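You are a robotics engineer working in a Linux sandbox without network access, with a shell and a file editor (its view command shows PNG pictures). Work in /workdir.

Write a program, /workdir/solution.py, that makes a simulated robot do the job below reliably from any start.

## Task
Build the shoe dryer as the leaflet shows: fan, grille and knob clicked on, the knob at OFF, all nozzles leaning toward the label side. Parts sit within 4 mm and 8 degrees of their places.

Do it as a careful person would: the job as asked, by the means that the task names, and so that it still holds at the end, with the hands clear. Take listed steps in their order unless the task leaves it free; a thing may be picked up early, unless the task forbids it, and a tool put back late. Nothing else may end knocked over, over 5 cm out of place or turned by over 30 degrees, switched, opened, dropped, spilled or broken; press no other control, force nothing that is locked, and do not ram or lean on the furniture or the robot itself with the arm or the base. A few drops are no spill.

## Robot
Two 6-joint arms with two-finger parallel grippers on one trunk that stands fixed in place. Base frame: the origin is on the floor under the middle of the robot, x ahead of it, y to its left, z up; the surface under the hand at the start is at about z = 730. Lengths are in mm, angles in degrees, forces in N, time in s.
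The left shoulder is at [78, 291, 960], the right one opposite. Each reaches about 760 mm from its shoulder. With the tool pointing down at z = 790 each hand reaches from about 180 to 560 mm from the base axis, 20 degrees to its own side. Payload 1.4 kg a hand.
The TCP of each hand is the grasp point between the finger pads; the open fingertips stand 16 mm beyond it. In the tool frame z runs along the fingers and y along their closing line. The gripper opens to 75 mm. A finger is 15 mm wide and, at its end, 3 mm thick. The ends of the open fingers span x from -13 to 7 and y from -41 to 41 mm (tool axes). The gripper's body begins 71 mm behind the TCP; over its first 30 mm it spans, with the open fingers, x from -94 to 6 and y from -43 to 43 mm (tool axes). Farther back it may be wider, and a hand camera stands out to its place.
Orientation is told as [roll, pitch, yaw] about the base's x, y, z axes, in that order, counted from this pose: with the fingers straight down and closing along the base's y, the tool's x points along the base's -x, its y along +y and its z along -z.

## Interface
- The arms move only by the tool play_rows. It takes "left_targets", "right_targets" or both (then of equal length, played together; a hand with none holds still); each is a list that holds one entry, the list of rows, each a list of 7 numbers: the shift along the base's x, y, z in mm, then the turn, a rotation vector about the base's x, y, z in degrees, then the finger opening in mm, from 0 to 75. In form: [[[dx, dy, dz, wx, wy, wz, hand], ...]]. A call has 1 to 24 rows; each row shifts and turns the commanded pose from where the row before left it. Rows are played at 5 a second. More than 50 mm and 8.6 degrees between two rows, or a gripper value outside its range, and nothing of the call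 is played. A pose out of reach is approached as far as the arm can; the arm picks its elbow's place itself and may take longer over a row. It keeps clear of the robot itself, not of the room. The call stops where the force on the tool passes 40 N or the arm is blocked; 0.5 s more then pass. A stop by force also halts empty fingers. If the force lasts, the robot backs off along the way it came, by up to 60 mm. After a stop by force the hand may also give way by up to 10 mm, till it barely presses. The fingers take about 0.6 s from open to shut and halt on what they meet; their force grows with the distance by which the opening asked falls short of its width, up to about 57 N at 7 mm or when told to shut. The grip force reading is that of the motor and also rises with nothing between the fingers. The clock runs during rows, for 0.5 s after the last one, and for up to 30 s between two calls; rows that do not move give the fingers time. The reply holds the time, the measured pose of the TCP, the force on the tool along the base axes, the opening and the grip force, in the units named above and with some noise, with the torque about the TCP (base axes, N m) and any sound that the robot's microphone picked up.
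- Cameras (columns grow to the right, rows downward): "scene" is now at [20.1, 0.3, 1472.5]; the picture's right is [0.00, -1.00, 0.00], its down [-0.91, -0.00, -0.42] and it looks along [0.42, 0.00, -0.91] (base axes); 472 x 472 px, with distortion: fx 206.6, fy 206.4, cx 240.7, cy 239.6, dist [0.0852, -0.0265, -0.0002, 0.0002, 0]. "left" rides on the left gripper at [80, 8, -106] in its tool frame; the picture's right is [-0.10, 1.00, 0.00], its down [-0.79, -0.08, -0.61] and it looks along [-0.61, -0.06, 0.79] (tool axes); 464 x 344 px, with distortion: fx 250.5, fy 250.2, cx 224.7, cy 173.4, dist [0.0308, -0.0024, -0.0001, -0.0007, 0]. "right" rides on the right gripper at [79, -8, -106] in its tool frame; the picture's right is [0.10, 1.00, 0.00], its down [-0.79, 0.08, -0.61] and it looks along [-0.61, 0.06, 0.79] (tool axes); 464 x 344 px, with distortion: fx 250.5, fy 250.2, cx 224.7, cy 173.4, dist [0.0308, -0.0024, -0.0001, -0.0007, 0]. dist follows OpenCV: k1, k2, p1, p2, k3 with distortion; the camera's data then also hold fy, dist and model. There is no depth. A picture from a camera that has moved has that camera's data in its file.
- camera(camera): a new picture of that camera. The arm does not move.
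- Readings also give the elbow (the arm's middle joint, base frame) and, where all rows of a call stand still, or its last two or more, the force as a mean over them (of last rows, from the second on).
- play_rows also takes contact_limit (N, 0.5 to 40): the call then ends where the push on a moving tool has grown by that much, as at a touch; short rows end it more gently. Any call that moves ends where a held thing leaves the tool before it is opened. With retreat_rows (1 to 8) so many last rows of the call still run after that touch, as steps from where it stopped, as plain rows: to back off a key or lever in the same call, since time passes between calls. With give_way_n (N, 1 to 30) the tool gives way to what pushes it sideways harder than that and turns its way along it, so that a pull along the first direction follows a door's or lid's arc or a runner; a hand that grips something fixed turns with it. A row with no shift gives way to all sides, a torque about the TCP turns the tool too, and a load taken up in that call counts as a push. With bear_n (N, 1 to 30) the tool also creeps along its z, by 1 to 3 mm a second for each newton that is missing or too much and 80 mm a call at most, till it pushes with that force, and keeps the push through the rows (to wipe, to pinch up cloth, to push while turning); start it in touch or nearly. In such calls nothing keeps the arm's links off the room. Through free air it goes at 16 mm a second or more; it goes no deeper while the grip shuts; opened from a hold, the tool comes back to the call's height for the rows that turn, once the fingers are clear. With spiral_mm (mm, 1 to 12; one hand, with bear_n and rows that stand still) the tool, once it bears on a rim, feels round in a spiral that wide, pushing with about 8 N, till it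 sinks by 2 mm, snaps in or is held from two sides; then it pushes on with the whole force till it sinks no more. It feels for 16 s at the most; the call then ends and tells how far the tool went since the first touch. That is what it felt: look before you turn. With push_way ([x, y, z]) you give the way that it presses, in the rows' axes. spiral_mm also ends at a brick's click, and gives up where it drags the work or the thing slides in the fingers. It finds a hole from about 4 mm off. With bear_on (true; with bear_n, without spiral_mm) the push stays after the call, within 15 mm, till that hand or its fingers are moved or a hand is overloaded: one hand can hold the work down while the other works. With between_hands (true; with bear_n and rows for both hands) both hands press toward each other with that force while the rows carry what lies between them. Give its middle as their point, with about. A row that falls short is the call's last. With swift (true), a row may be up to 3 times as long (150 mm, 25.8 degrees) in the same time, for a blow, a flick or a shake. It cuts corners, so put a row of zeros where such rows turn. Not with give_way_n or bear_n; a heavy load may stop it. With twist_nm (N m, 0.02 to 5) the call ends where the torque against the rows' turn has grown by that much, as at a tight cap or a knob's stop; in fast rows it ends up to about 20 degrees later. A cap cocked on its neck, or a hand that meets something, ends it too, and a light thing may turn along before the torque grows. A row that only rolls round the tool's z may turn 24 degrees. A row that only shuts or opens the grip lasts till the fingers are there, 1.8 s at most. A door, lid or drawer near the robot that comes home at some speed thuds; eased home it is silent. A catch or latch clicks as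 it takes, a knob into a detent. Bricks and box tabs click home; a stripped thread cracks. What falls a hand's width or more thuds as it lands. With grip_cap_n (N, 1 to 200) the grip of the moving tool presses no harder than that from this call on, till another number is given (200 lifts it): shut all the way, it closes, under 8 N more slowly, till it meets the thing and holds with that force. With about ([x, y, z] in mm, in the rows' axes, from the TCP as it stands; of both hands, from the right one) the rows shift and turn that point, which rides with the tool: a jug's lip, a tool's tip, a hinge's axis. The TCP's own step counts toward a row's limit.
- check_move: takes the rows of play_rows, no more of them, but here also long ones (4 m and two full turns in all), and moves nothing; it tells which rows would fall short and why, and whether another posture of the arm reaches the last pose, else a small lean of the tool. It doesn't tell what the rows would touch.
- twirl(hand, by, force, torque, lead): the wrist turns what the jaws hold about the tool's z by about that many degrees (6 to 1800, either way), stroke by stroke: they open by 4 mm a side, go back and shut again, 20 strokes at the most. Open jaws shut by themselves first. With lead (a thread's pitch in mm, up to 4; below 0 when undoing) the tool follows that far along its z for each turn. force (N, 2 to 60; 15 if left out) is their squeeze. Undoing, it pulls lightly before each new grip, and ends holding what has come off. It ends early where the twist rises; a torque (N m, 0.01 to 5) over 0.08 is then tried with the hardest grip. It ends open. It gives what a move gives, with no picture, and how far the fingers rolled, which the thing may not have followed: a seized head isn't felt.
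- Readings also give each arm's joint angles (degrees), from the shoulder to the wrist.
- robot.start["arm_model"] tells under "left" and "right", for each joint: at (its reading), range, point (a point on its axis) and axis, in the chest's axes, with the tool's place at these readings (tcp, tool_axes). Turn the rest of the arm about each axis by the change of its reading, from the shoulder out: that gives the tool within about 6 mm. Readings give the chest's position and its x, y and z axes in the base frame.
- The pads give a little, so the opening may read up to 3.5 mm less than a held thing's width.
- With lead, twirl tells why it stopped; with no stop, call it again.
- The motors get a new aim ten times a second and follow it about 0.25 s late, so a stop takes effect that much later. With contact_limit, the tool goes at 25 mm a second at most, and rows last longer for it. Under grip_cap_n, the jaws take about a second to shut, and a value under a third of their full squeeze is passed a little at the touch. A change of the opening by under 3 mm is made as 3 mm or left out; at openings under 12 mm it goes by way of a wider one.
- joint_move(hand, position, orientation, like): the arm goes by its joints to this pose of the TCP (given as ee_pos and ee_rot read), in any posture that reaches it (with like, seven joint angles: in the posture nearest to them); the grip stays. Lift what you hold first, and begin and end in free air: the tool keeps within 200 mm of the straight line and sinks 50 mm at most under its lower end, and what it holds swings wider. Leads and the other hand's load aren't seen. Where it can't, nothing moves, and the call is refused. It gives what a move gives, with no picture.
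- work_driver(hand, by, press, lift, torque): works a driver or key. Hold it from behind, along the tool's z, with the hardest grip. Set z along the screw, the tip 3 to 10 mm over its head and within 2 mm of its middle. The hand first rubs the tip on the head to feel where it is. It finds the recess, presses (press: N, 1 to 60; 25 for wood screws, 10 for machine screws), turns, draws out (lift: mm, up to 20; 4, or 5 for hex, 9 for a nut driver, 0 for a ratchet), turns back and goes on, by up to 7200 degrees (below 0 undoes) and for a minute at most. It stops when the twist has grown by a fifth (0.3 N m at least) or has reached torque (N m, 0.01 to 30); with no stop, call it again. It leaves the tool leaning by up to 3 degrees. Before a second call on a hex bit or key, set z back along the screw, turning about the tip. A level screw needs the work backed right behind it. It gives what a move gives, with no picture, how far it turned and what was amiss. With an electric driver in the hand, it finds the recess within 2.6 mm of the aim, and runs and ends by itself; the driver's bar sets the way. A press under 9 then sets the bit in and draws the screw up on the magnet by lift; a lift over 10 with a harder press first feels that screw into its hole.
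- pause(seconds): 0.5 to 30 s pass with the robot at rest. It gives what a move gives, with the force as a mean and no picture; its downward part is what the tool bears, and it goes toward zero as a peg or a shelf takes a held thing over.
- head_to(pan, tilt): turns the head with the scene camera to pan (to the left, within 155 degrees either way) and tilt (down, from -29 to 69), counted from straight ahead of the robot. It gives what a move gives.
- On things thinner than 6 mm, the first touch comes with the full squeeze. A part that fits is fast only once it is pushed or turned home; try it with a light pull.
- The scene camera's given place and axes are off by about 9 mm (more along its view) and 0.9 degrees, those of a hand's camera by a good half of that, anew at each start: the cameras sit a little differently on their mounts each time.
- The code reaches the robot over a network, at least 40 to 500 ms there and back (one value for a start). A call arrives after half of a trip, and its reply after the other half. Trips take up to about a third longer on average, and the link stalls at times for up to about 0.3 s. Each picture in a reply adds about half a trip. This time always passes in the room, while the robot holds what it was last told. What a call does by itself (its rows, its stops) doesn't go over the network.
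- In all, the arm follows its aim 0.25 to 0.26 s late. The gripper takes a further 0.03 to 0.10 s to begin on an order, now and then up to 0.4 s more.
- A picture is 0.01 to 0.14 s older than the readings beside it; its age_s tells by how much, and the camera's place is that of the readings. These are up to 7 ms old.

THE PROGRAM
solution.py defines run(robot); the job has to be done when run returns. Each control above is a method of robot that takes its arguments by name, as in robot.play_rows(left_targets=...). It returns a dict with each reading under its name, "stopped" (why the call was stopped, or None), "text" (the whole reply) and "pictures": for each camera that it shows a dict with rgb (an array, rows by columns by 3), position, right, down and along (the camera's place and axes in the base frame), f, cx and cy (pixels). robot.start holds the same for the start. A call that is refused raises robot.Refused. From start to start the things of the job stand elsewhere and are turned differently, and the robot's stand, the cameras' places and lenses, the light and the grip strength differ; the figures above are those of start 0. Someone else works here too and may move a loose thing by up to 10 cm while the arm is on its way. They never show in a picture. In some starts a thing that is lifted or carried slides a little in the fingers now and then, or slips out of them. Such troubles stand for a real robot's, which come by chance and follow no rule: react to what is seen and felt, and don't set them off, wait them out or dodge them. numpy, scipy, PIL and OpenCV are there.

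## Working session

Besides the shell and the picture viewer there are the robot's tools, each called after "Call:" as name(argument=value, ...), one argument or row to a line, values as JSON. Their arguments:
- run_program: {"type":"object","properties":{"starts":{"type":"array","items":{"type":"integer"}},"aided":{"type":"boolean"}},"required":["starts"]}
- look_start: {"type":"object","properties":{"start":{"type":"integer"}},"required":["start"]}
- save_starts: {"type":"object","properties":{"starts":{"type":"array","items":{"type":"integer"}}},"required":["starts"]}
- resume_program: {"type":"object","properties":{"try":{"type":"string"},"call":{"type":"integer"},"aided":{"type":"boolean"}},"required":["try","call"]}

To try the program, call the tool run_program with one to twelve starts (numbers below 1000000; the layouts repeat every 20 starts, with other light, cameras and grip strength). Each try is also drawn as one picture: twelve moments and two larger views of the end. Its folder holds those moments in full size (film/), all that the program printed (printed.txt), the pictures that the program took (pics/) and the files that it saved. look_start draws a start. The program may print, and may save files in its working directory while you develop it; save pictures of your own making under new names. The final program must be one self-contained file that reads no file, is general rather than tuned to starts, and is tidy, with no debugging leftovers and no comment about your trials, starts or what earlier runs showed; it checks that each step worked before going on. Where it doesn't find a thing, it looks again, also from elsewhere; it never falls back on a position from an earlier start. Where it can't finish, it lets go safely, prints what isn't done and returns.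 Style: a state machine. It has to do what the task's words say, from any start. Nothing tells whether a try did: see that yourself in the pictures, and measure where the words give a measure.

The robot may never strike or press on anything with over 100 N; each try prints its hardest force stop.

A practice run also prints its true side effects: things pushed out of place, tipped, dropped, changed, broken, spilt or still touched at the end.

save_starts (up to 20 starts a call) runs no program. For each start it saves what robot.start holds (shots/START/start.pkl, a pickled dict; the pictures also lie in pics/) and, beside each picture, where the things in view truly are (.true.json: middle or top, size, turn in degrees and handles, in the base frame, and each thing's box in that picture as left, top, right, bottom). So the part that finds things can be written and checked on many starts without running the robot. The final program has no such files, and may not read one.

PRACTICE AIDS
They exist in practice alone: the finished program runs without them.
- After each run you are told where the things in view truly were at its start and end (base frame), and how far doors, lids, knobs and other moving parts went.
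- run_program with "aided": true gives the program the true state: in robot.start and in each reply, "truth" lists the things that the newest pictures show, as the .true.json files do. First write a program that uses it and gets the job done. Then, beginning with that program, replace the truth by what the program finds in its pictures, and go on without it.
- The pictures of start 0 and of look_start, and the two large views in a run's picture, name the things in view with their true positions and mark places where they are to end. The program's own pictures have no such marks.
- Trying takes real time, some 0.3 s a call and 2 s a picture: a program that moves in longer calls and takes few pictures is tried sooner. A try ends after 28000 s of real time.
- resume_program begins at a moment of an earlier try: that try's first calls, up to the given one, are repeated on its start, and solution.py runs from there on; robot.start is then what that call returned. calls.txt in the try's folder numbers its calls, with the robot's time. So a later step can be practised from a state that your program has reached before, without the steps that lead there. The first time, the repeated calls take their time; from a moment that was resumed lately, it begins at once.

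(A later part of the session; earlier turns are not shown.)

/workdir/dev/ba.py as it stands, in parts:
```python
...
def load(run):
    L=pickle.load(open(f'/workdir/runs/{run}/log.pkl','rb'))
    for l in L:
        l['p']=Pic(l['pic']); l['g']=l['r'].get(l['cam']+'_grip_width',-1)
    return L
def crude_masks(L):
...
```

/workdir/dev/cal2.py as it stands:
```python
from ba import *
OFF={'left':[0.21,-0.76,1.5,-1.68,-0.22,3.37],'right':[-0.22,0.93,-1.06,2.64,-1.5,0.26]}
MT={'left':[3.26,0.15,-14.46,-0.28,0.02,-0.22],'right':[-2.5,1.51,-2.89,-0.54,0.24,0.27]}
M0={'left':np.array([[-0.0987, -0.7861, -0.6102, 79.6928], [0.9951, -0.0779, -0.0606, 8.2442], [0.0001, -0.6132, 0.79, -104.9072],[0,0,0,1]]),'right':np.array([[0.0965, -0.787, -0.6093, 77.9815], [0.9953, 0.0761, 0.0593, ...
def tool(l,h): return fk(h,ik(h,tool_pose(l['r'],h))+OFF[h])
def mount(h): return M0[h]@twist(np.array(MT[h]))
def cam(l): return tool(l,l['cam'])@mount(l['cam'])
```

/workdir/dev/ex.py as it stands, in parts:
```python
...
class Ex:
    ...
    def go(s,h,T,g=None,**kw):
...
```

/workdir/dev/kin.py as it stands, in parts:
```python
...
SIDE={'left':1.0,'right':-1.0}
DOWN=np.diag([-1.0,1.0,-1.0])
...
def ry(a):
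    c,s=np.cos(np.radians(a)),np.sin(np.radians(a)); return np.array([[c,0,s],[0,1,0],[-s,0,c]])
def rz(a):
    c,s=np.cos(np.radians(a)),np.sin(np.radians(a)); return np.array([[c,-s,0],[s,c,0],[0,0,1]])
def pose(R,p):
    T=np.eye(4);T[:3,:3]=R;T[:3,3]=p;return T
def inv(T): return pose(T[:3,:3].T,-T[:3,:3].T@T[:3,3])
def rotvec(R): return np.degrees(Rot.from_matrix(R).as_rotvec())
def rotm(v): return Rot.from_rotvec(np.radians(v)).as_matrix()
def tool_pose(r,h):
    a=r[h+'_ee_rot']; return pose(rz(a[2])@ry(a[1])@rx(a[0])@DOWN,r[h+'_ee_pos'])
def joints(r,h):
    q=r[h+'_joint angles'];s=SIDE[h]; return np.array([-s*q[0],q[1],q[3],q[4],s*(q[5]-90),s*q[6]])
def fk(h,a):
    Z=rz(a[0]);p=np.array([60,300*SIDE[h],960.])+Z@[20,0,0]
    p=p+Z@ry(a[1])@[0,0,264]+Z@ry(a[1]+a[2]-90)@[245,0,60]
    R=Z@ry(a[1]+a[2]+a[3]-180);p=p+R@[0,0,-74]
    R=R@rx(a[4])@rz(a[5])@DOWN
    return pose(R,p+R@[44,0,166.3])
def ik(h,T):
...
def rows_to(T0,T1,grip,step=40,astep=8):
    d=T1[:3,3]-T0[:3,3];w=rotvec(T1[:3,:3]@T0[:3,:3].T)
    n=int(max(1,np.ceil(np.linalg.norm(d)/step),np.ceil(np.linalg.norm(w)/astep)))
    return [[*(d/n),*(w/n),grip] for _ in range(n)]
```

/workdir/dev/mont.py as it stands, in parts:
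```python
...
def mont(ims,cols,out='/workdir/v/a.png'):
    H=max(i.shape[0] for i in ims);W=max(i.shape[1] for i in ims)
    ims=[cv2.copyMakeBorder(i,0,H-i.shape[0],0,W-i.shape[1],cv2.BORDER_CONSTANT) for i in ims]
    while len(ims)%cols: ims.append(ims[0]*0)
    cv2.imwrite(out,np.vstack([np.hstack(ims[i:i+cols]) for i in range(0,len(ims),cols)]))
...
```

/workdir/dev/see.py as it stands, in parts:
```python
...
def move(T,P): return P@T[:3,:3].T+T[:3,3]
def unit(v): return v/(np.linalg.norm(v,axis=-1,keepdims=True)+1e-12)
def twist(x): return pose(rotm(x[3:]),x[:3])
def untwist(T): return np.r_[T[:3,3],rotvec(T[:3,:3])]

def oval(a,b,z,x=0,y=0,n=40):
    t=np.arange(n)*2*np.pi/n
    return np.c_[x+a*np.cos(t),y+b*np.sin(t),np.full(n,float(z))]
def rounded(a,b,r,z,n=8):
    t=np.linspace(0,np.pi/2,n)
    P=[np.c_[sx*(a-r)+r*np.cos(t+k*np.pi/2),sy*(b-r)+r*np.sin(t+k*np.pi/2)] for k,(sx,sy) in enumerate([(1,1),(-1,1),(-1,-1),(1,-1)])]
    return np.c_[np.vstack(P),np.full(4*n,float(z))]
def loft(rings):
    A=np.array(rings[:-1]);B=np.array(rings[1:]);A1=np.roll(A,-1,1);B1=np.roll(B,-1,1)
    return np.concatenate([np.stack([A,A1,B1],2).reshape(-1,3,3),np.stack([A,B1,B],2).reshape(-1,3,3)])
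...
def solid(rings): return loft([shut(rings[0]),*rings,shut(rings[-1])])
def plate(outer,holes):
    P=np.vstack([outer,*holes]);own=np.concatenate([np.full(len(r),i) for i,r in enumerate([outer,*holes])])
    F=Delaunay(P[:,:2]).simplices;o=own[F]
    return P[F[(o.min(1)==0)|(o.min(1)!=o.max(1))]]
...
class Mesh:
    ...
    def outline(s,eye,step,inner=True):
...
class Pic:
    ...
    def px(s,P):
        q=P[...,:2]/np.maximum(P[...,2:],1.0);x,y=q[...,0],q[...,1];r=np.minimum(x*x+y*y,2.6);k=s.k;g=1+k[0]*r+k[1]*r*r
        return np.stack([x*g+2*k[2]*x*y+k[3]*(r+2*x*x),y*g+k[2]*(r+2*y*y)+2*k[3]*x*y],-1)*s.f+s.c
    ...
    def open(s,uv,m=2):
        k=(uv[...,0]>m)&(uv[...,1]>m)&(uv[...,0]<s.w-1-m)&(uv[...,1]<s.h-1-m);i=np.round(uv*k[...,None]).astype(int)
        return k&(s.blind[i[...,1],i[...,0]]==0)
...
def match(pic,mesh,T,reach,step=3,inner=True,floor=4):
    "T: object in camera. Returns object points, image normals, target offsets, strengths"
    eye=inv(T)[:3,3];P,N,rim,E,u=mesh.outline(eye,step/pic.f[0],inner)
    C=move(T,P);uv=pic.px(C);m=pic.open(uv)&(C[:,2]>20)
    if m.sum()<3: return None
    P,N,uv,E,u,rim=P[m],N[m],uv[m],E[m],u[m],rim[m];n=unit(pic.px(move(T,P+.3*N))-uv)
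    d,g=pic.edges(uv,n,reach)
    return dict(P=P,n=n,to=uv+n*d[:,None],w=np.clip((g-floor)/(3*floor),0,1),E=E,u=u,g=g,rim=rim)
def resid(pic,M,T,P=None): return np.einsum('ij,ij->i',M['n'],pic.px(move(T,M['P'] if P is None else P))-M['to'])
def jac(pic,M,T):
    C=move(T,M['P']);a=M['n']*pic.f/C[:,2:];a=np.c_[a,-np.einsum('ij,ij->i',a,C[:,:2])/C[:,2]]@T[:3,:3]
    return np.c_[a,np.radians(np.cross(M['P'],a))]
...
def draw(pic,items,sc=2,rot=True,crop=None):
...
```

View /workdir/v/a.png

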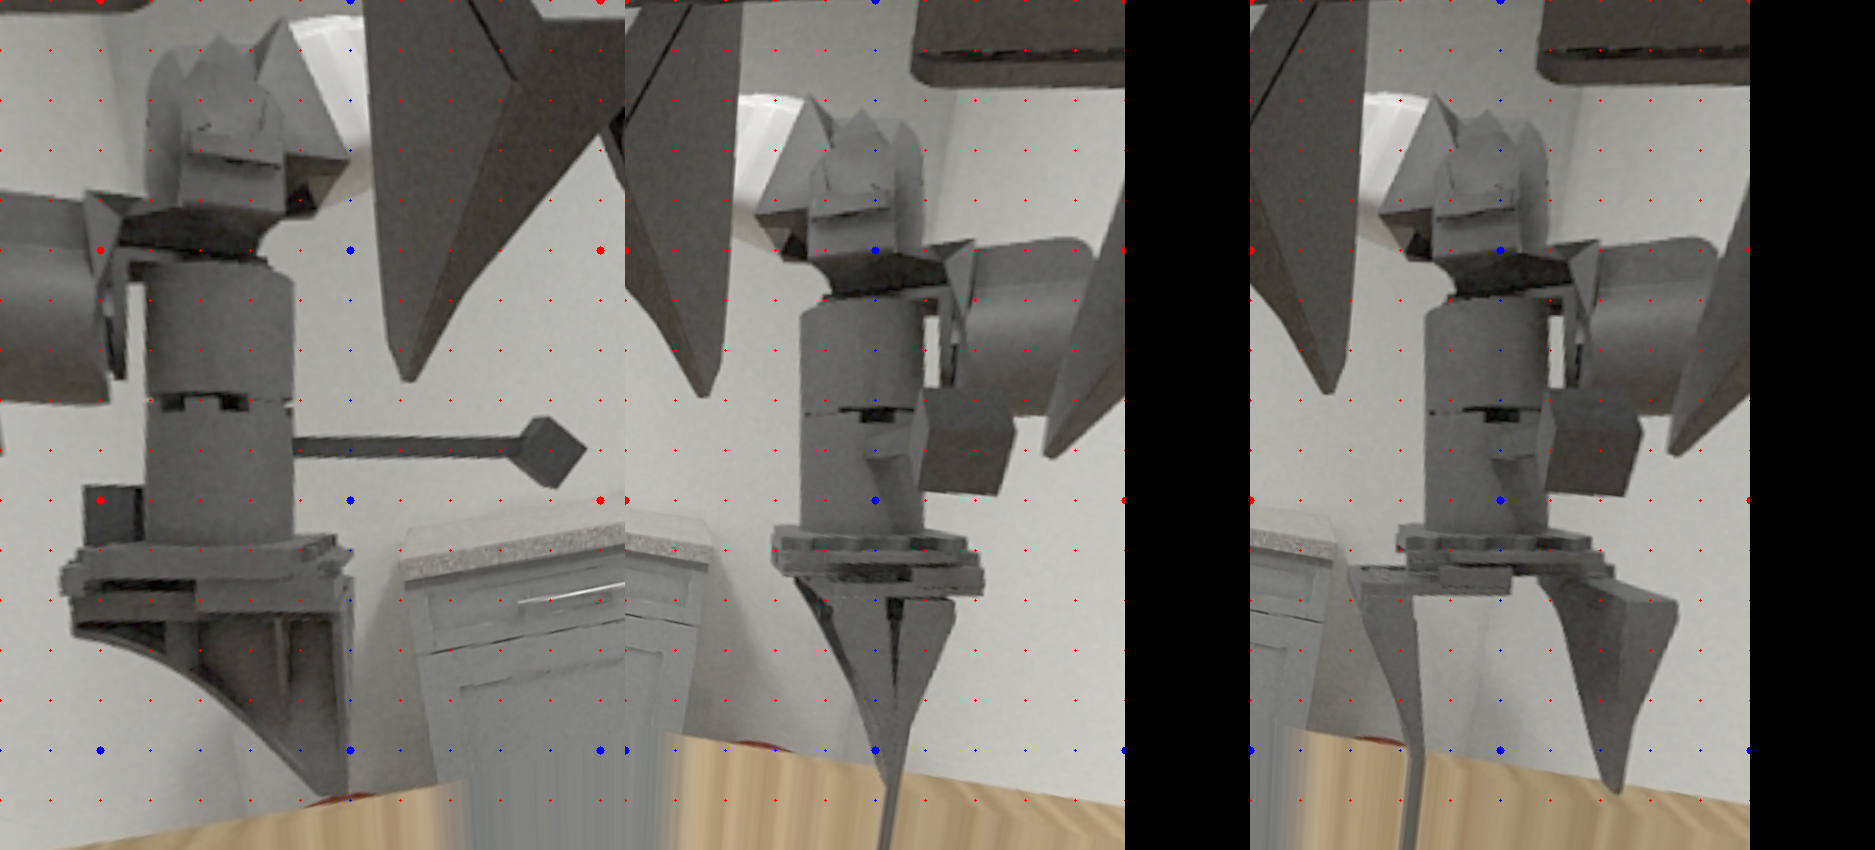

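View /workdir/v/b.png

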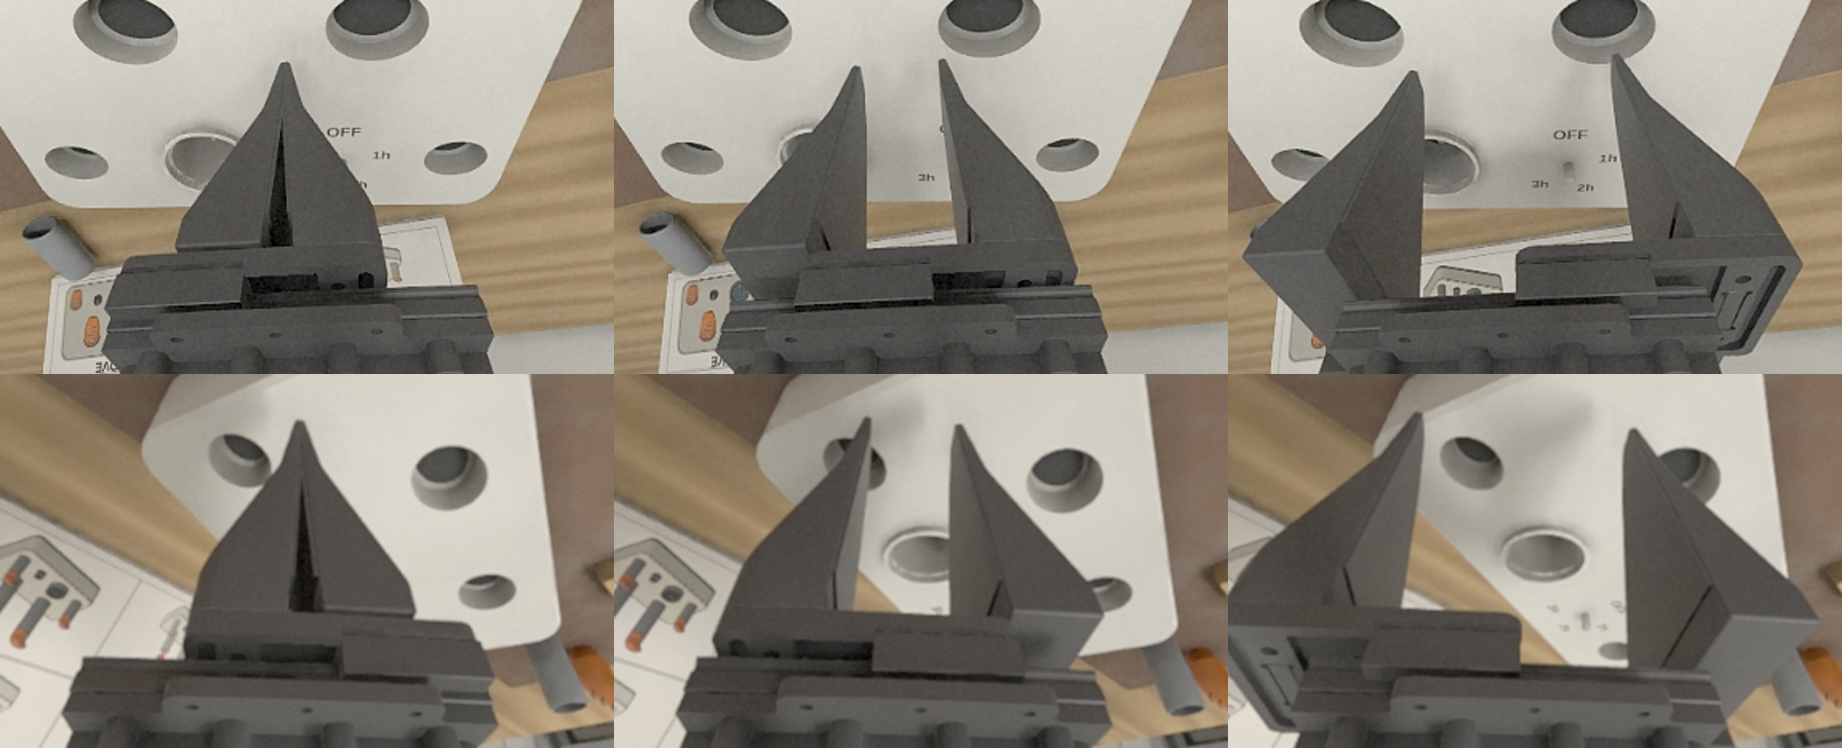

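```bash
cd /workdir/dev; cat >> see.py <<'E'
def twists(X):
    T=np.tile(np.eye(4),(len(X),1,1));T[:,:3,:3]=rotm(X[:,3:]);T[:,:3,3]=X[:,:3];return T
def rough(pic,mesh,T,Ts,feat,blur=2.5,cap=None):
    "score of poses Ts: feat falls across the outline"
    P,N,rim,_,_=mesh.outline(inv(T)[:3,3],7/pic.f[0],False)
    uv=pic.px(move(T,P));n=unit(pic.px(move(T,P+.3*N))-uv)
    g=cv2.GaussianBlur(feat,(0,0),blur);G=np.dstack([cv2.Sobel(g,5,1,0),cv2.Sobel(g,5,0,1)])/8*(pic.blind==0)[...,None]
    uv=pic.px(np.einsum('kij,nj->kni',Ts[:,:3,:3],P)+Ts[:,None,:3,3])
    s=-(cv2.remap(G.astype(np.float32),uv.astype(np.float32),None,cv2.INTER_LINEAR)*n).sum(2)
    return np.tanh(s/cap).mean(1)
E
cat > t5.py <<'E'
from cal2 import *
ZS=['0','1','2','3','4']
def finger(p,s):
    R=[]
    for k in ZS:
        z,xf,xb,yi,yo,yb=[p[v+k] for v in ('z','xf','xb','yi','yo','yb')]
        R.append(np.array([[xf,yi,z],[xf,yo,z],[xb,yo,z],[xb,yb,z]]))
    t=solid(R[::-1]);return t if s>0 else (t*[1,-1,1])[:,::-1]
def fingers(p,g): return [finger(p,s)+[0,s*g/2,0] for s in (1,-1)]
par=dict(z0=16,xf0=6.5,xb0=-4,yi0=0,yo0=1.8,yb0=0, z1=-5,xf1=6.5,xb1=-25,yi1=0,yo1=7,yb1=0, z2=-20,xf2=6.5,xb2=-42,yi2=.8,yo2=13,yb2=.8, z3=-42,xf3=6.5,xb3=-80,yi3=2,yo3=21.5,yb3=2, z4=-55,xf4=6.5,xb4=-94,yi4=3,yo4=23,yb4=3)
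if __name__=='__main__':
    rng=np.random.default_rng(0);G=[]
    def add(h,S,M):
        for p,g in S: p.blind[:]=0
        X=rng.normal(size=(3000,6))*[7,6,8,.3,.3,.3];Ts=inv(M)@twists(X)
        sc=sum(rough(p,Mesh(fingers(par,g)),inv(M),Ts,-np.log(p.img[...,0]+10),cap=.03) for p,g in S[:6])
        T=Ts[sc.argmax()];G.append(dict(h=h,S=S,M=M,T=T))
    for s in range(20):
        d=pickle.load(open(f'/workdir/shots/{s}/start.pkl','rb'))
        for h in SIDE:
            p=Pic(d['pictures'][h]);add(h,[(p,d[h+'_grip_width'])],inv(tool_pose(d,h))@p.told)
    L=load('006_start2')
    add('left',[(l['p'],l['g']) for l in L[35:41]+L[25:31]],M0['left']);add('right',[(l['p'],l['g']) for l in L[93:99]+L[77:80]],M0['right'])
    free=[k for k in par if k not in('z0','z2','z4','yi0','xf0')];n=len(free);p0=dict(par)
    for it in range(16):
        N=n+6*len(G);H=np.zeros((N,N));b=np.zeros(N);H[:n,:n]+=np.eye(n)/2**2;b[:n]+=np.array([par[k]-p0[k] for k in free])/4;R=[]
        for i,o in enumerate(G):
            ix=np.r_[:n,n+6*i:n+6*i+6];W=1/np.array([5,5,5,.5,.5,.5])**2
            e=untwist(o['M']@o['T']);H[ix[n:],ix[n:]]+=W;b[ix[n:]]+=W*e
            for pic,g in o['S']:
                tr=fingers(par,g);mesh=Mesh(tr);D=[]
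                for k in free:
                    q=dict(par);q[k]+=.01;D.append((np.concatenate(fingers(q,g))[mesh.keep].reshape(-1,3)[mesh.first]-mesh.verts)/.01)
                M=match(pic,mesh,o['T'],6 if it<6 else 3,step=3,inner=False)
                r=resid(pic,M,o['T']);J=jac(pic,M,o['T']);use=(M['P'][:,2]>-53)&(M['P'][:,0]>-50)&((M['P'][:,2]>-33)|(abs(M['P'][:,1])>g/2+10))
                Js=np.array([np.einsum('ij,ij->i',J[:,:3],d[M['E'][:,0]]*M['u']+d[M['E'][:,1]]*(1-M['u'])) for d in D]).T
                J=np.c_[Js,J];sg=2 if it<5 else .6;w=use*M['w']/(1+(r/sg)**2)**1.5
                H[np.ix_(ix,ix)]+=J.T@(J*w[:,None]);b[ix]+=J.T@(w*r);R.append(np.median(abs(r[use&(M['w']>.3)])))
        x=-np.linalg.solve(H,b)
        if it>1:
            for k,d in zip(free,x): par[k]+=d
        for i,o in enumerate(G): o['T']=o['T']@twist(x[n+6*i:n+6*i+6])
    print(np.array(R));print({k:round(float(v),2) for k,v in par.items()})
    E=np.array([np.r_[inv(o['T'])[:3,3]-o['M'][:3,3],untwist(inv(o['M'])@inv(o['T']))[3:]] for o in G]);print(E.mean(0),E.std(0));print(E[[4,5,-2,-1]])
    pickle.dump(par,open('finger.pkl','wb'))
    mont([draw(o['S'][k][0],[(Mesh(fingers(par,o['S'][k][1])),o['T'])],2)[40:480,80:880] for o,k in ((G[-2],5),(G[-2],1),(G[-1],5),(G[30],0))],2)
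E
time python3 t5.py
```

```text
[0.09 0.12 0.11 0.16 0.08 0.08 0.12 0.17 0.09 0.13 0.11 0.09 0.16 0.16 0.09 0.11 0.11 0.12 0.13 0.15 0.1  0.09 0.09 0.14 0.08 0.11 0.1  0.1  0.12 0.12 0.12 0.1  0.14 0.1  0.08 0.08 0.09 0.12 0.1
 0.13 1.56 0.15 0.18 0.08 0.17 0.08 0.09 0.1  1.62 1.67 1.63 1.62 1.81 0.16 0.18 0.09 0.17 0.11 0.14 0.12 0.12]
{'z0': 16.0, 'xf0': 6.5, 'xb0': -5.08, 'yi0': 0.0, 'yo0': 2.59, 'yb0': -0.24, 'z1': -10.32, 'xf1': 6.26, 'xb1': -28.85, 'yi1': 0.18, 'yo1': 7.49, 'yb1': 0.65, 'z2': -20.0, 'xf2': 6.38, 'xb2': -36.67, 'yi2': 0.25, 'yo2': 11.32, 'yb2': 1.2, 'z3': -45.33, 'xf3': 6.53, 'xb3': -75.0, 'yi3': 1.36, 'yo3': 21.7, 'yb3': 5.82, 'z4': -55.0, 'xf4': 9.29, 'xb4': -94.0, 'yi4': 3.0, 'yo4': 21.99, 'yb4': 3.0}
[ 0.2  -0.15  0.17  0.06  0.08  0.03] [5.03 3.17 5.75 0.19 0.18 0.3 ]
[[  7.75   4.15 -10.2    0.07   0.07  -0.23]
 [ -0.68  -2.02  -4.24  -0.25   0.2    0.64]
 [  7.77   3.76  -9.6    0.11   0.19  -0.27]
 [  1.25  -2.13  -4.09  -0.26   0.02   0.64]]
real	0m14.046s
user	0m12.963s
sys	0m0.914s
```

View /workdir/v/a.png

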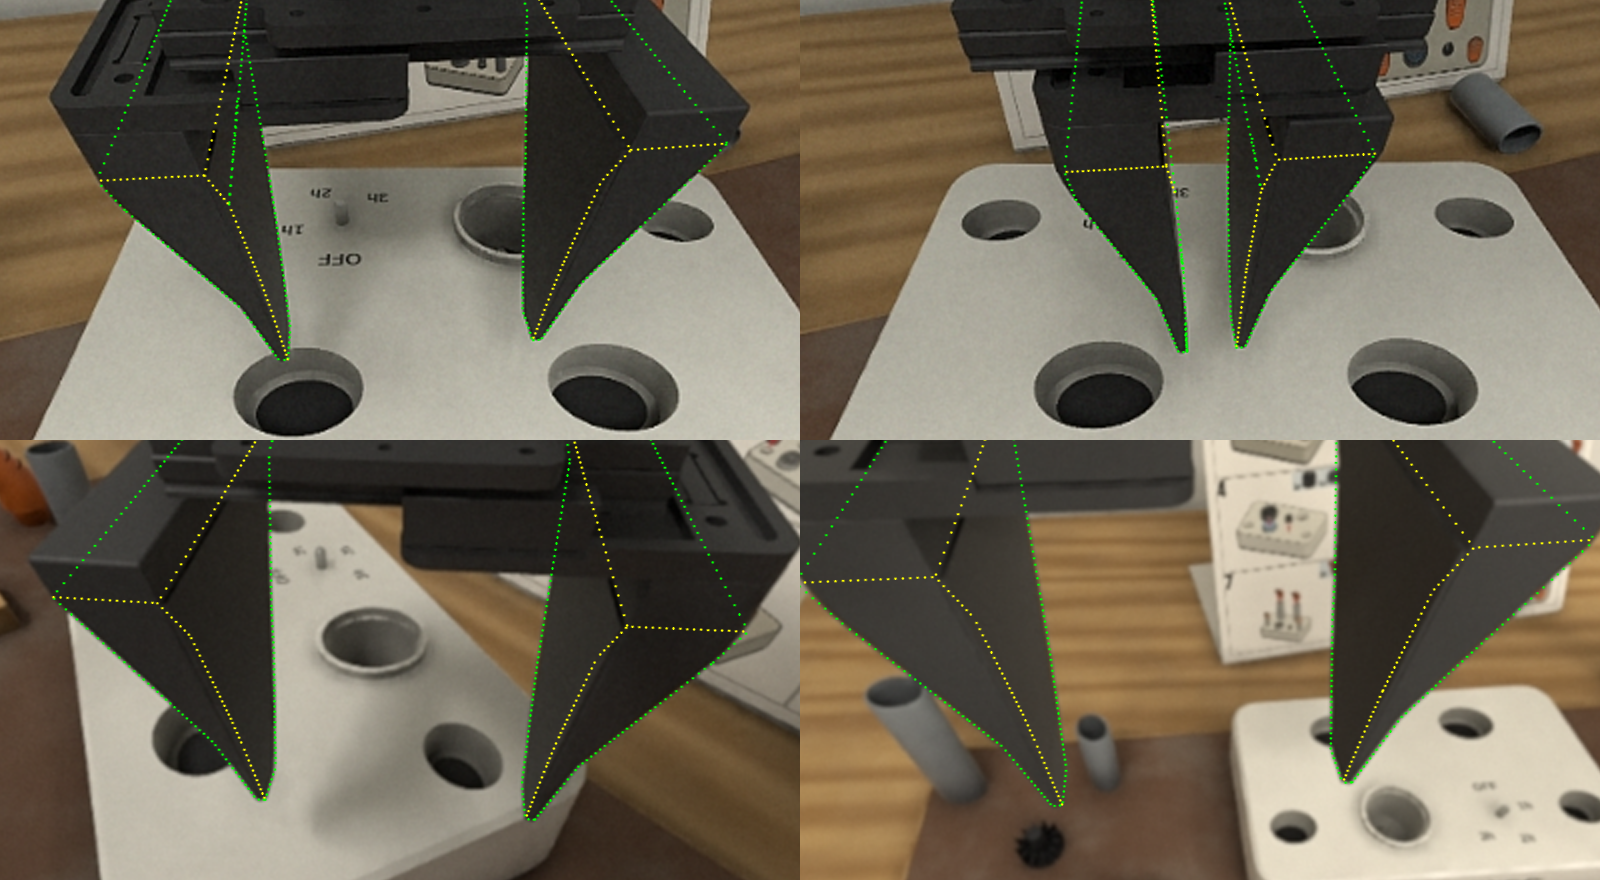

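```bash
cd /workdir/dev
python3 - <<'E'
from cal2 import *
L=load('006_start2');ims=[]
def rect(i,B,half=45,z0=-8,z1=82,plane=None,s=5):
    l=L[i];p=l['p'];T=inv(cam(l))@B;e=inv(T)[:3,3]
    u=unit(np.array([-e[1],e[0],0])) if plane is None else np.array(plane)
    a,z=np.meshgrid(np.arange(-half,half,1/s),np.arange(z1,z0,-1/s));X=a[...,None]*u+z[...,None]*[0,0,1]
    im=(255*(p.at(p.rgb,p.px(move(T,X)))[...,::-1]/255)**.55).astype(np.uint8).copy()
    for a in range(-100,100,10):
        for b in range(-10,100,10): cv2.circle(im,(int((a+half)*s),int((z1-b)*s)),1 if a and b else 2,(0,0,255) if a and b else (255,0,0),-1)
    cv2.putText(im,f'{i} el{np.degrees(np.arcsin(unit(e-[0,0,20])[2])):.0f} az{np.degrees(np.arctan2(e[1],e[0])):.0f}',(5,15),0,.5,(0,255,255));return im
LN=pose(rz(-105),[417,432,740]);SN=pose(rz(-18),[299,313,740])
ims=[rect(i,LN) for i in (57,58,53,56)]+[rect(i,SN) for i in (50,48,49,47)]
mont(ims,4)
F=pose(rz(0),[211,104,738]);K=pose(rz(0),[280,-57,740]);G=pose(rz(0),[239,21,740]);Fi=pose(rz(0),[265,-126,740])
ims=[rect(i,B,36,-18,46,s=6) for i,B in ((66,F),(60,F),(62,F),(71,F),(66,K),(72,K),(70,G),(66,Fi))]
mont(ims,4,'/workdir/v/b.png')
E
```

```text
(no output)
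```

View /workdir/v/a.png

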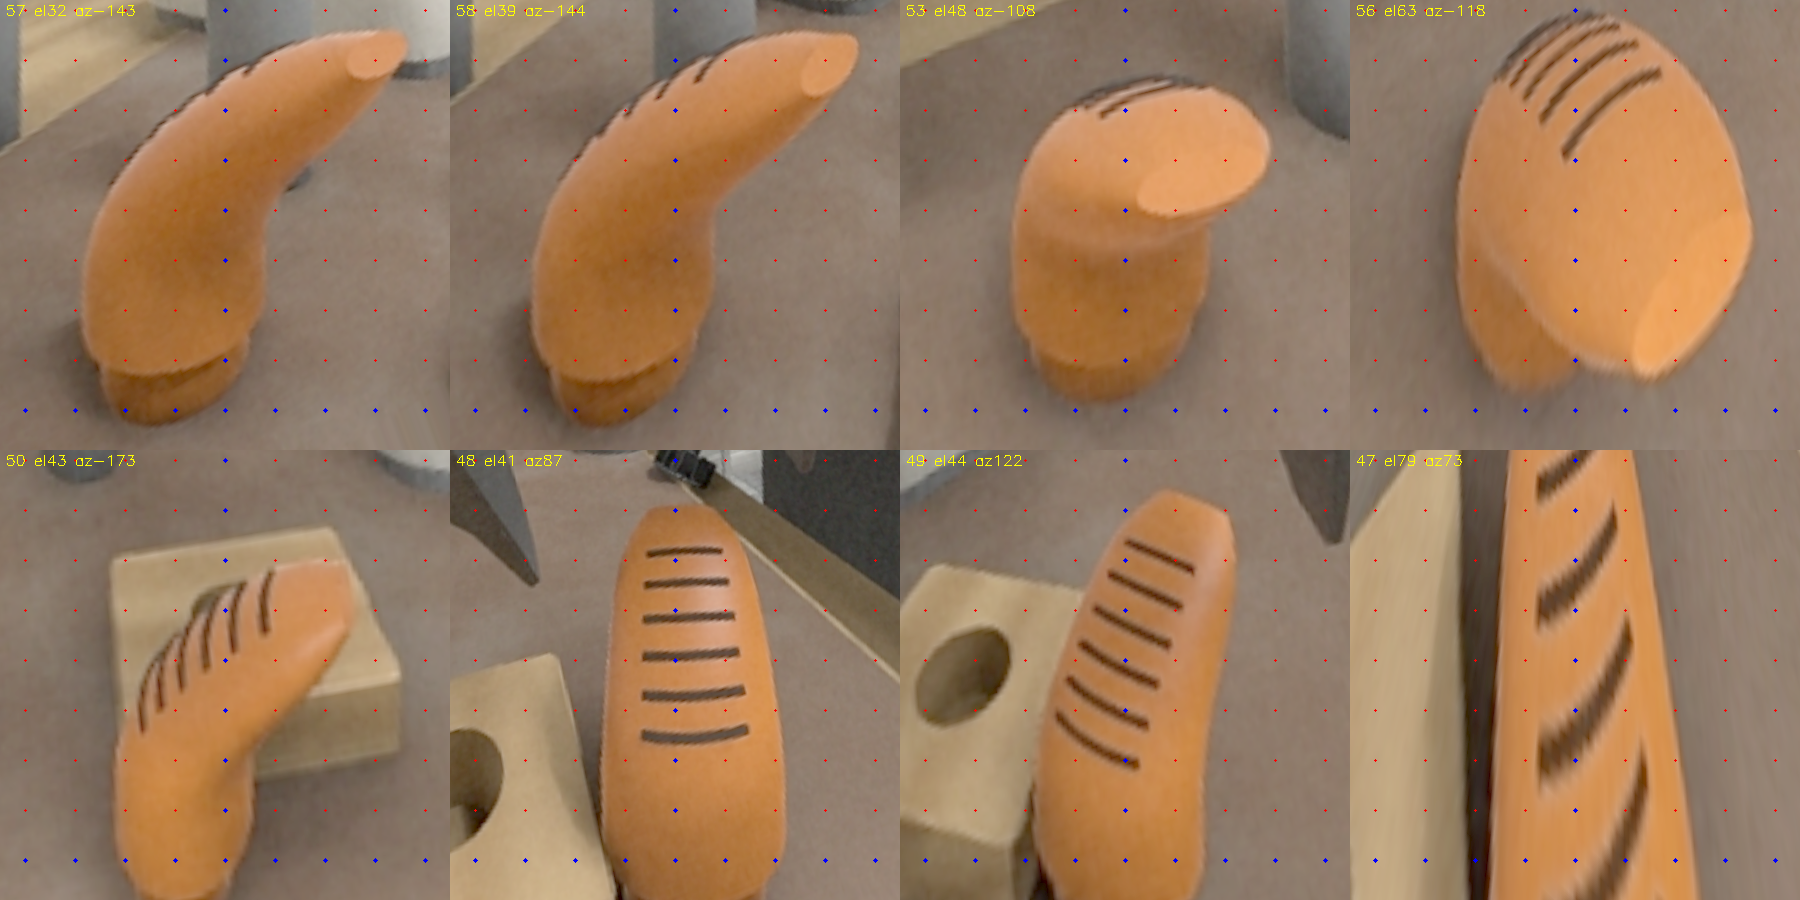

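View /workdir/v/b.png

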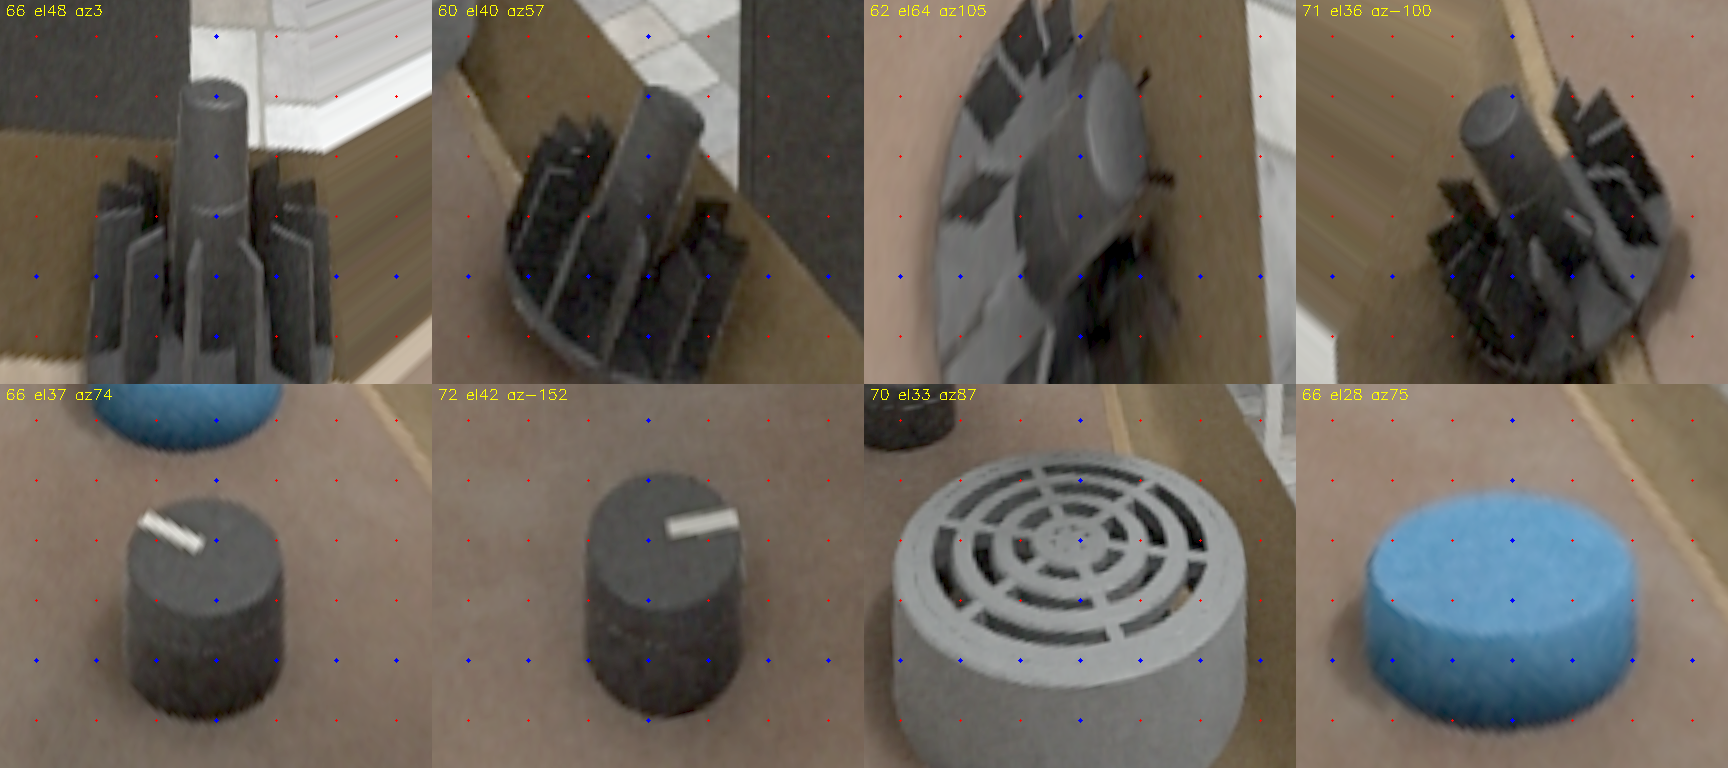

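```bash
cd /workdir/dev; cat > t6.py <<'E'
from cal2 import *
L=load('006_start2');crude_masks(L);B=pose(rz(-90),[380,70,730])
def board(p):
    T=[solid([rounded(p['A'],p['B'],p['r'],p['z0'],4),rounded(p['A'],p['B'],p['r'],p['z1'],4)])]
    for s in (-1,1):
        for k in 'ls':
            x,y=s*p[k+'x'],p[k+'y'];R=[rounded(p[k+'A'],p[k+'B'],1,z,2)+[x,y,0] for z in (10,p['h'])]
            H=[oval(p[k+'a'],p[k+'b'],z,x,y,24) for z in (p['h'],14)]
            T+=[loft(R),loft(H),plate(R[1],H[:1])]
    return T
if __name__=='__main__':
    ims=[]
    for z in (28,10):
        x,y=np.meshgrid(np.arange(-450,450,.5),np.arange(180,-180,-.5));S=0;W=1e-9
        for l in L[1:]:
            if not l.get('masked'): continue
            p=l['p'];C=move(inv(cam(l))@B,np.dstack([x,y,x*0+z]));uv=p.px(C);w=((C[...,2]>50)*(np.hypot(C[...,0],C[...,1])<1.2*C[...,2])*p.open(uv)*(200/np.linalg.norm(C,axis=2))**4*((cam(l)[2,3]-740)/np.linalg.norm(C,axis=2))**6)[...,None]
            S=S+w*p.at(p.rgb,uv);W=W+w
        im=np.clip((S/W)[...,::-1]*1.5,0,255).astype(np.uint8).copy()
        for a in range(-440,450,20):
            for b in range(-160,170,20): cv2.circle(im,(int((a+450)*2),int((180-b)*2)),1 if a%100 or b%100 else 3,(255,255,0),-1)
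        ims.append(im[300:520] if z>20 else im)
    cv2.imwrite('/workdir/v/a.png',np.vstack(ims))
E
python3 t6.py
```

```text
(no output)
```

View /workdir/v/a.png

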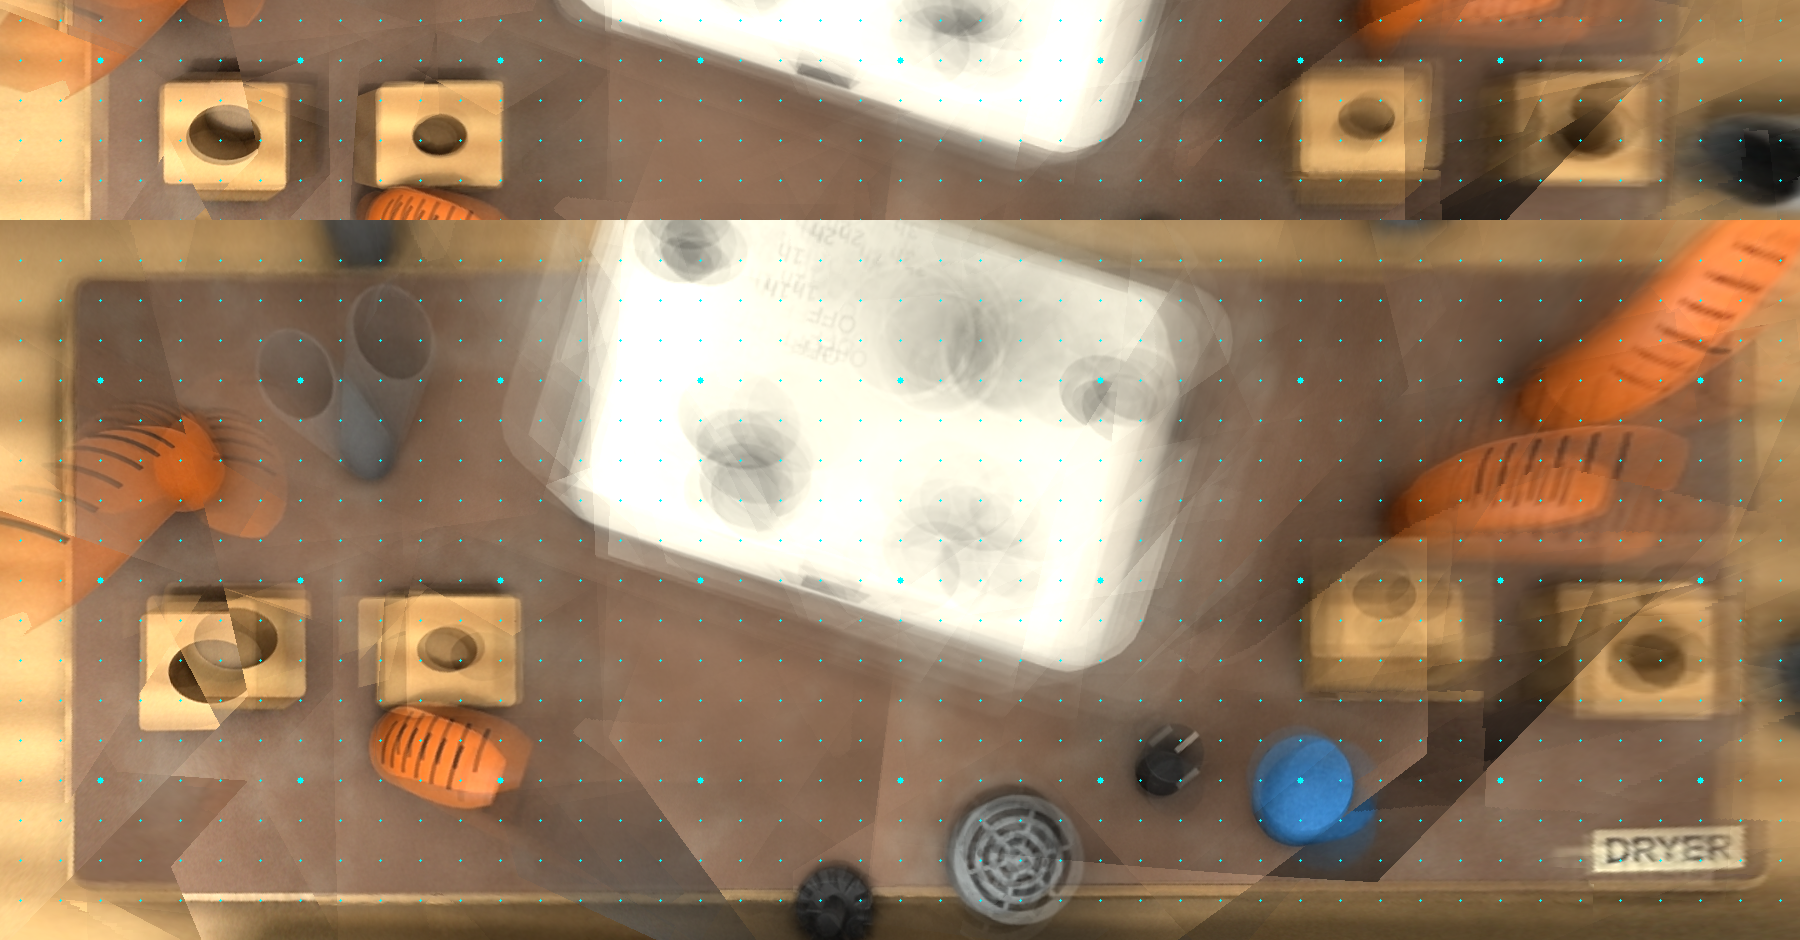

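```bash
cd /workdir; cat > solution.py <<'E'
import sys
sys.path.insert(0,'/workdir/dev')
from ex import *
np.set_printoptions(precision=2,suppress=True,linewidth=200)
def run(robot):
    e=Ex(robot);h='left'
    e.go('right',pose(rz(0)@ry(-20)@DOWN,[280,-450,1050]))
    T=pose(rz(-10)@ry(-25)@DOWN,[480,120,920]);e.go(h,T)
    def play(rows,**k):
        e.r=robot.play_rows(left_targets=[[[float(v) for v in r]+[75] for r in rows]],**k);return tool_pose(e.r,h)
    for ax in (0,2):
        P0=tool_pose(e.r,h);o=[]
        for k in [1]*8+[-1]*12:
            d=np.zeros(6);d[ax]=k;M=play([d]);o.append(M[ax,3]-P0[ax,3])
        print('axis',ax,np.array(o))
    rng=np.random.default_rng(0)
    def err(M,T): return np.r_[T[:3,3]-M[:3,3],rotvec(T[:3,:3]@M[:3,:3].T)]
    for mode in ('plain','dither'):
      for k in range(5):
        T=pose(rotm(rng.normal(size=3)*6)@rz(-10)@ry(-25)@DOWN,np.array([470,120,920])+rng.normal(size=3)*25);e.go(h,T);M=tool_pose(e.r,h);o=[]
        for i in range(6):
            d=err(M,T);o.append(f'{np.linalg.norm(d[:3]):.1f}/{np.linalg.norm(d[3:]):.1f}')
            if mode=='plain': M=play([d])
            else:
                q=ik(h,T);rows=[];prev=fk(h,q)
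                for a in (1,-.8,.6,-.45,.3,-.15,0):
                    N=fk(h,q+a*np.array([.8,.8,.8,1.5,1.5,1.5]));rows.append(err(prev,N));prev=N
                rows[0]=rows[0]+d;M=play(rows)
        print(mode,' '.join(o),e.r['left_ft_force'],e.r['time_s'])
E
```

```text
(no output)
```

Call:
run_program(
  starts=[10],
)

```text
start 10: the program ran to its end; ended at 166 s after 112 calls; force stops 0; side effects: none; picture: runs/009_start10/film.png
truly, at the start (base frame, mm): white dryer base middle [485.0, -30.0, 775.0], turned -90.0 degrees; blue air filter middle [304.0, 143.0, 747.0], turned 126.0 degrees; short air tube middle [515.0, 224.0, 777.0], turned 49.0 degrees; small orange nozzle middle [378.0, 155.0, 771.0], turned 151.0 degrees; small orange nozzle middle [308.0, -266.0, 771.0], turned -147.0 degrees; long air tube middle [543.0, 336.0, 805.0], turned 12.0 degrees; large orange nozzle middle [451.0, 340.0, 780.0], turned 153.0 degrees; long air tube middle [470.0, -297.0, 805.0], turned -169.0 degrees; large orange nozzle middle [345.0, -540.0, 752.0], turned -118.0 degrees; black fan rotor middle [334.0, 47.0, 754.0], turned -134.0 degrees; grey fan grille middle [289.0, -64.0, 749.0], turned 115.0 degrees; black timer knob middle [282.0, -149.0, 748.0], turned 121.0 degrees; brown work board middle [430.0, -30.0, 744.0], turned -90.0 degrees
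truly, at the end (base frame, mm): white dryer base middle [485.0, -30.0, 775.0], turned -90.0 degrees; blue air filter middle [304.0, 143.0, 747.0], turned 126.0 degrees; short air tube middle [515.0, 224.0, 777.0], turned 49.0 degrees; small orange nozzle middle [378.0, 155.0, 771.0], turned 151.0 degrees; short air tube middle [642.0, -343.0, 746.0], turned -179.0 degrees; small orange nozzle middle [308.0, -266.0, 771.0], turned -147.0 degrees; long air tube middle [543.0, 336.0, 805.0], turned 12.0 degrees; large orange nozzle middle [451.0, 340.0, 780.0], turned 153.0 degrees; long air tube middle [470.0, -297.0, 805.0], turned -169.0 degrees; large orange nozzle middle [345.0, -540.0, 752.0], turned -118.0 degrees; black fan rotor middle [334.0, 47.0, 754.0], turned -134.0 degrees; grey fan grille middle [289.0, -64.0, 749.0], turned 115.0 degrees; black timer knob middle [282.0, -149.0, 748.0], turned 121.0 degrees; brown work board middle [430.0, -30.0, 744.0], turned -90.0 degrees; dryer leaflet middle [811.0, -52.0, 863.0], turned -89.0 degrees
axis 0 [ 1.2  2.5  4.7  4.1  5.3  6.7  8.9  9.8  9.6  9.5  8.4  6.3  5.5  4.3  4.1  2.9  1.7  0.4 -0.7 -0.7]
axis 2 [1.  1.  1.  1.9 2.5 3.4 4.7 6.3 6.4 6.3 6.  5.  5.1 4.  2.8 2.7 2.  1.1 0.6 0.2]
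plain 2.6/0.2 0.4/0.1 0.8/0.1 0.9/0.1 0.8/0.1 1.5/0.3 [-3.3, 1.7, -1.6] 57.5
plain 3.6/0.5 2.2/0.3 0.6/0.3 1.7/0.6 3.4/0.3 0.9/0.3 [0.0, 0.0, -0.7] 65.5
plain 2.0/0.3 0.5/0.3 0.9/0.5 1.1/0.3 1.0/0.3 1.3/0.1 [-0.3, 0.3, 1.5] 73.8
plain 1.8/0.7 1.3/0.2 0.8/0.3 1.8/0.3 1.7/0.3 1.2/0.1 [0.0, -0.4, -0.6] 81.8
plain 1.9/0.7 2.3/0.3 2.4/0.4 1.5/0.3 1.0/0.1 0.9/0.1 [-3.1, 1.9, -1.0] 89.8
dither 1.0/0.4 2.2/0.5 1.7/0.2 0.8/0.3 1.3/0.5 1.6/0.2 [-1.8, -0.3, -1.2] 105.1
dither 2.5/0.2 3.1/0.1 0.5/0.1 1.2/0.1 0.6/0.2 0.9/0.2 [1.4, 0.1, 0.1] 120.2
dither 3.1/0.5 3.7/0.6 0.9/0.4 1.9/0.3 1.3/0.3 1.3/0.2 [1.5, -0.9, 0.4] 135.7
dither 3.8/0.8 4.7/0.8 1.2/0.3 2.1/0.4 0.6/0.4 1.1/0.3 [5.6, -3.9, 1.4] 150.9
dither 6.5/0.5 5.3/0.6 2.5/0.3 1.6/0.3 1.2/0.1 0.9/0.1 [0.6, 0.1, 0.4] 166.3
```

```bash
cd /workdir; cat > solution.py <<'E'
import sys
sys.path.insert(0,'/workdir/dev')
from ex import *
np.set_printoptions(precision=1,suppress=True,linewidth=200)
def run(robot):
    e=Ex(robot);h='left'
    C=tool_pose(e.r,h)
    def play(rows,**k):
        e.r=robot.play_rows(left_targets=[[[float(v) for v in r[:6]]+[75] for r in rows]],**k);return tool_pose(e.r,h)
    def err(M,T): return np.r_[T[:3,3]-M[:3,3],rotvec(T[:3,:3]@M[:3,:3].T)]
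    rng=np.random.default_rng(0)
    for k in range(14):
        T=pose(rotm(rng.normal(size=3)*6)@rz(-10)@ry(-25)@DOWN,np.array([450,170,950])+rng.normal(size=3)*25)
        if k<7: M=play(rows_to(C,T,75))
        else:
            U=T.copy();U[2,3]+=12;M=play(rows_to(C,U,75)+rows_to(U,T,75,step=2))
        C=T;o=[err(M,T)[:3]]
        for i in range(2): M=play([np.zeros(6)]*3);o.append(err(M,T)[:3])
        e.r=robot.pause(seconds=2);M=tool_pose(e.r,h);o.append(err(M,T))
        print(*o,joints(e.r,h)-ik(h,T))
E
```

```text
(no output)
```

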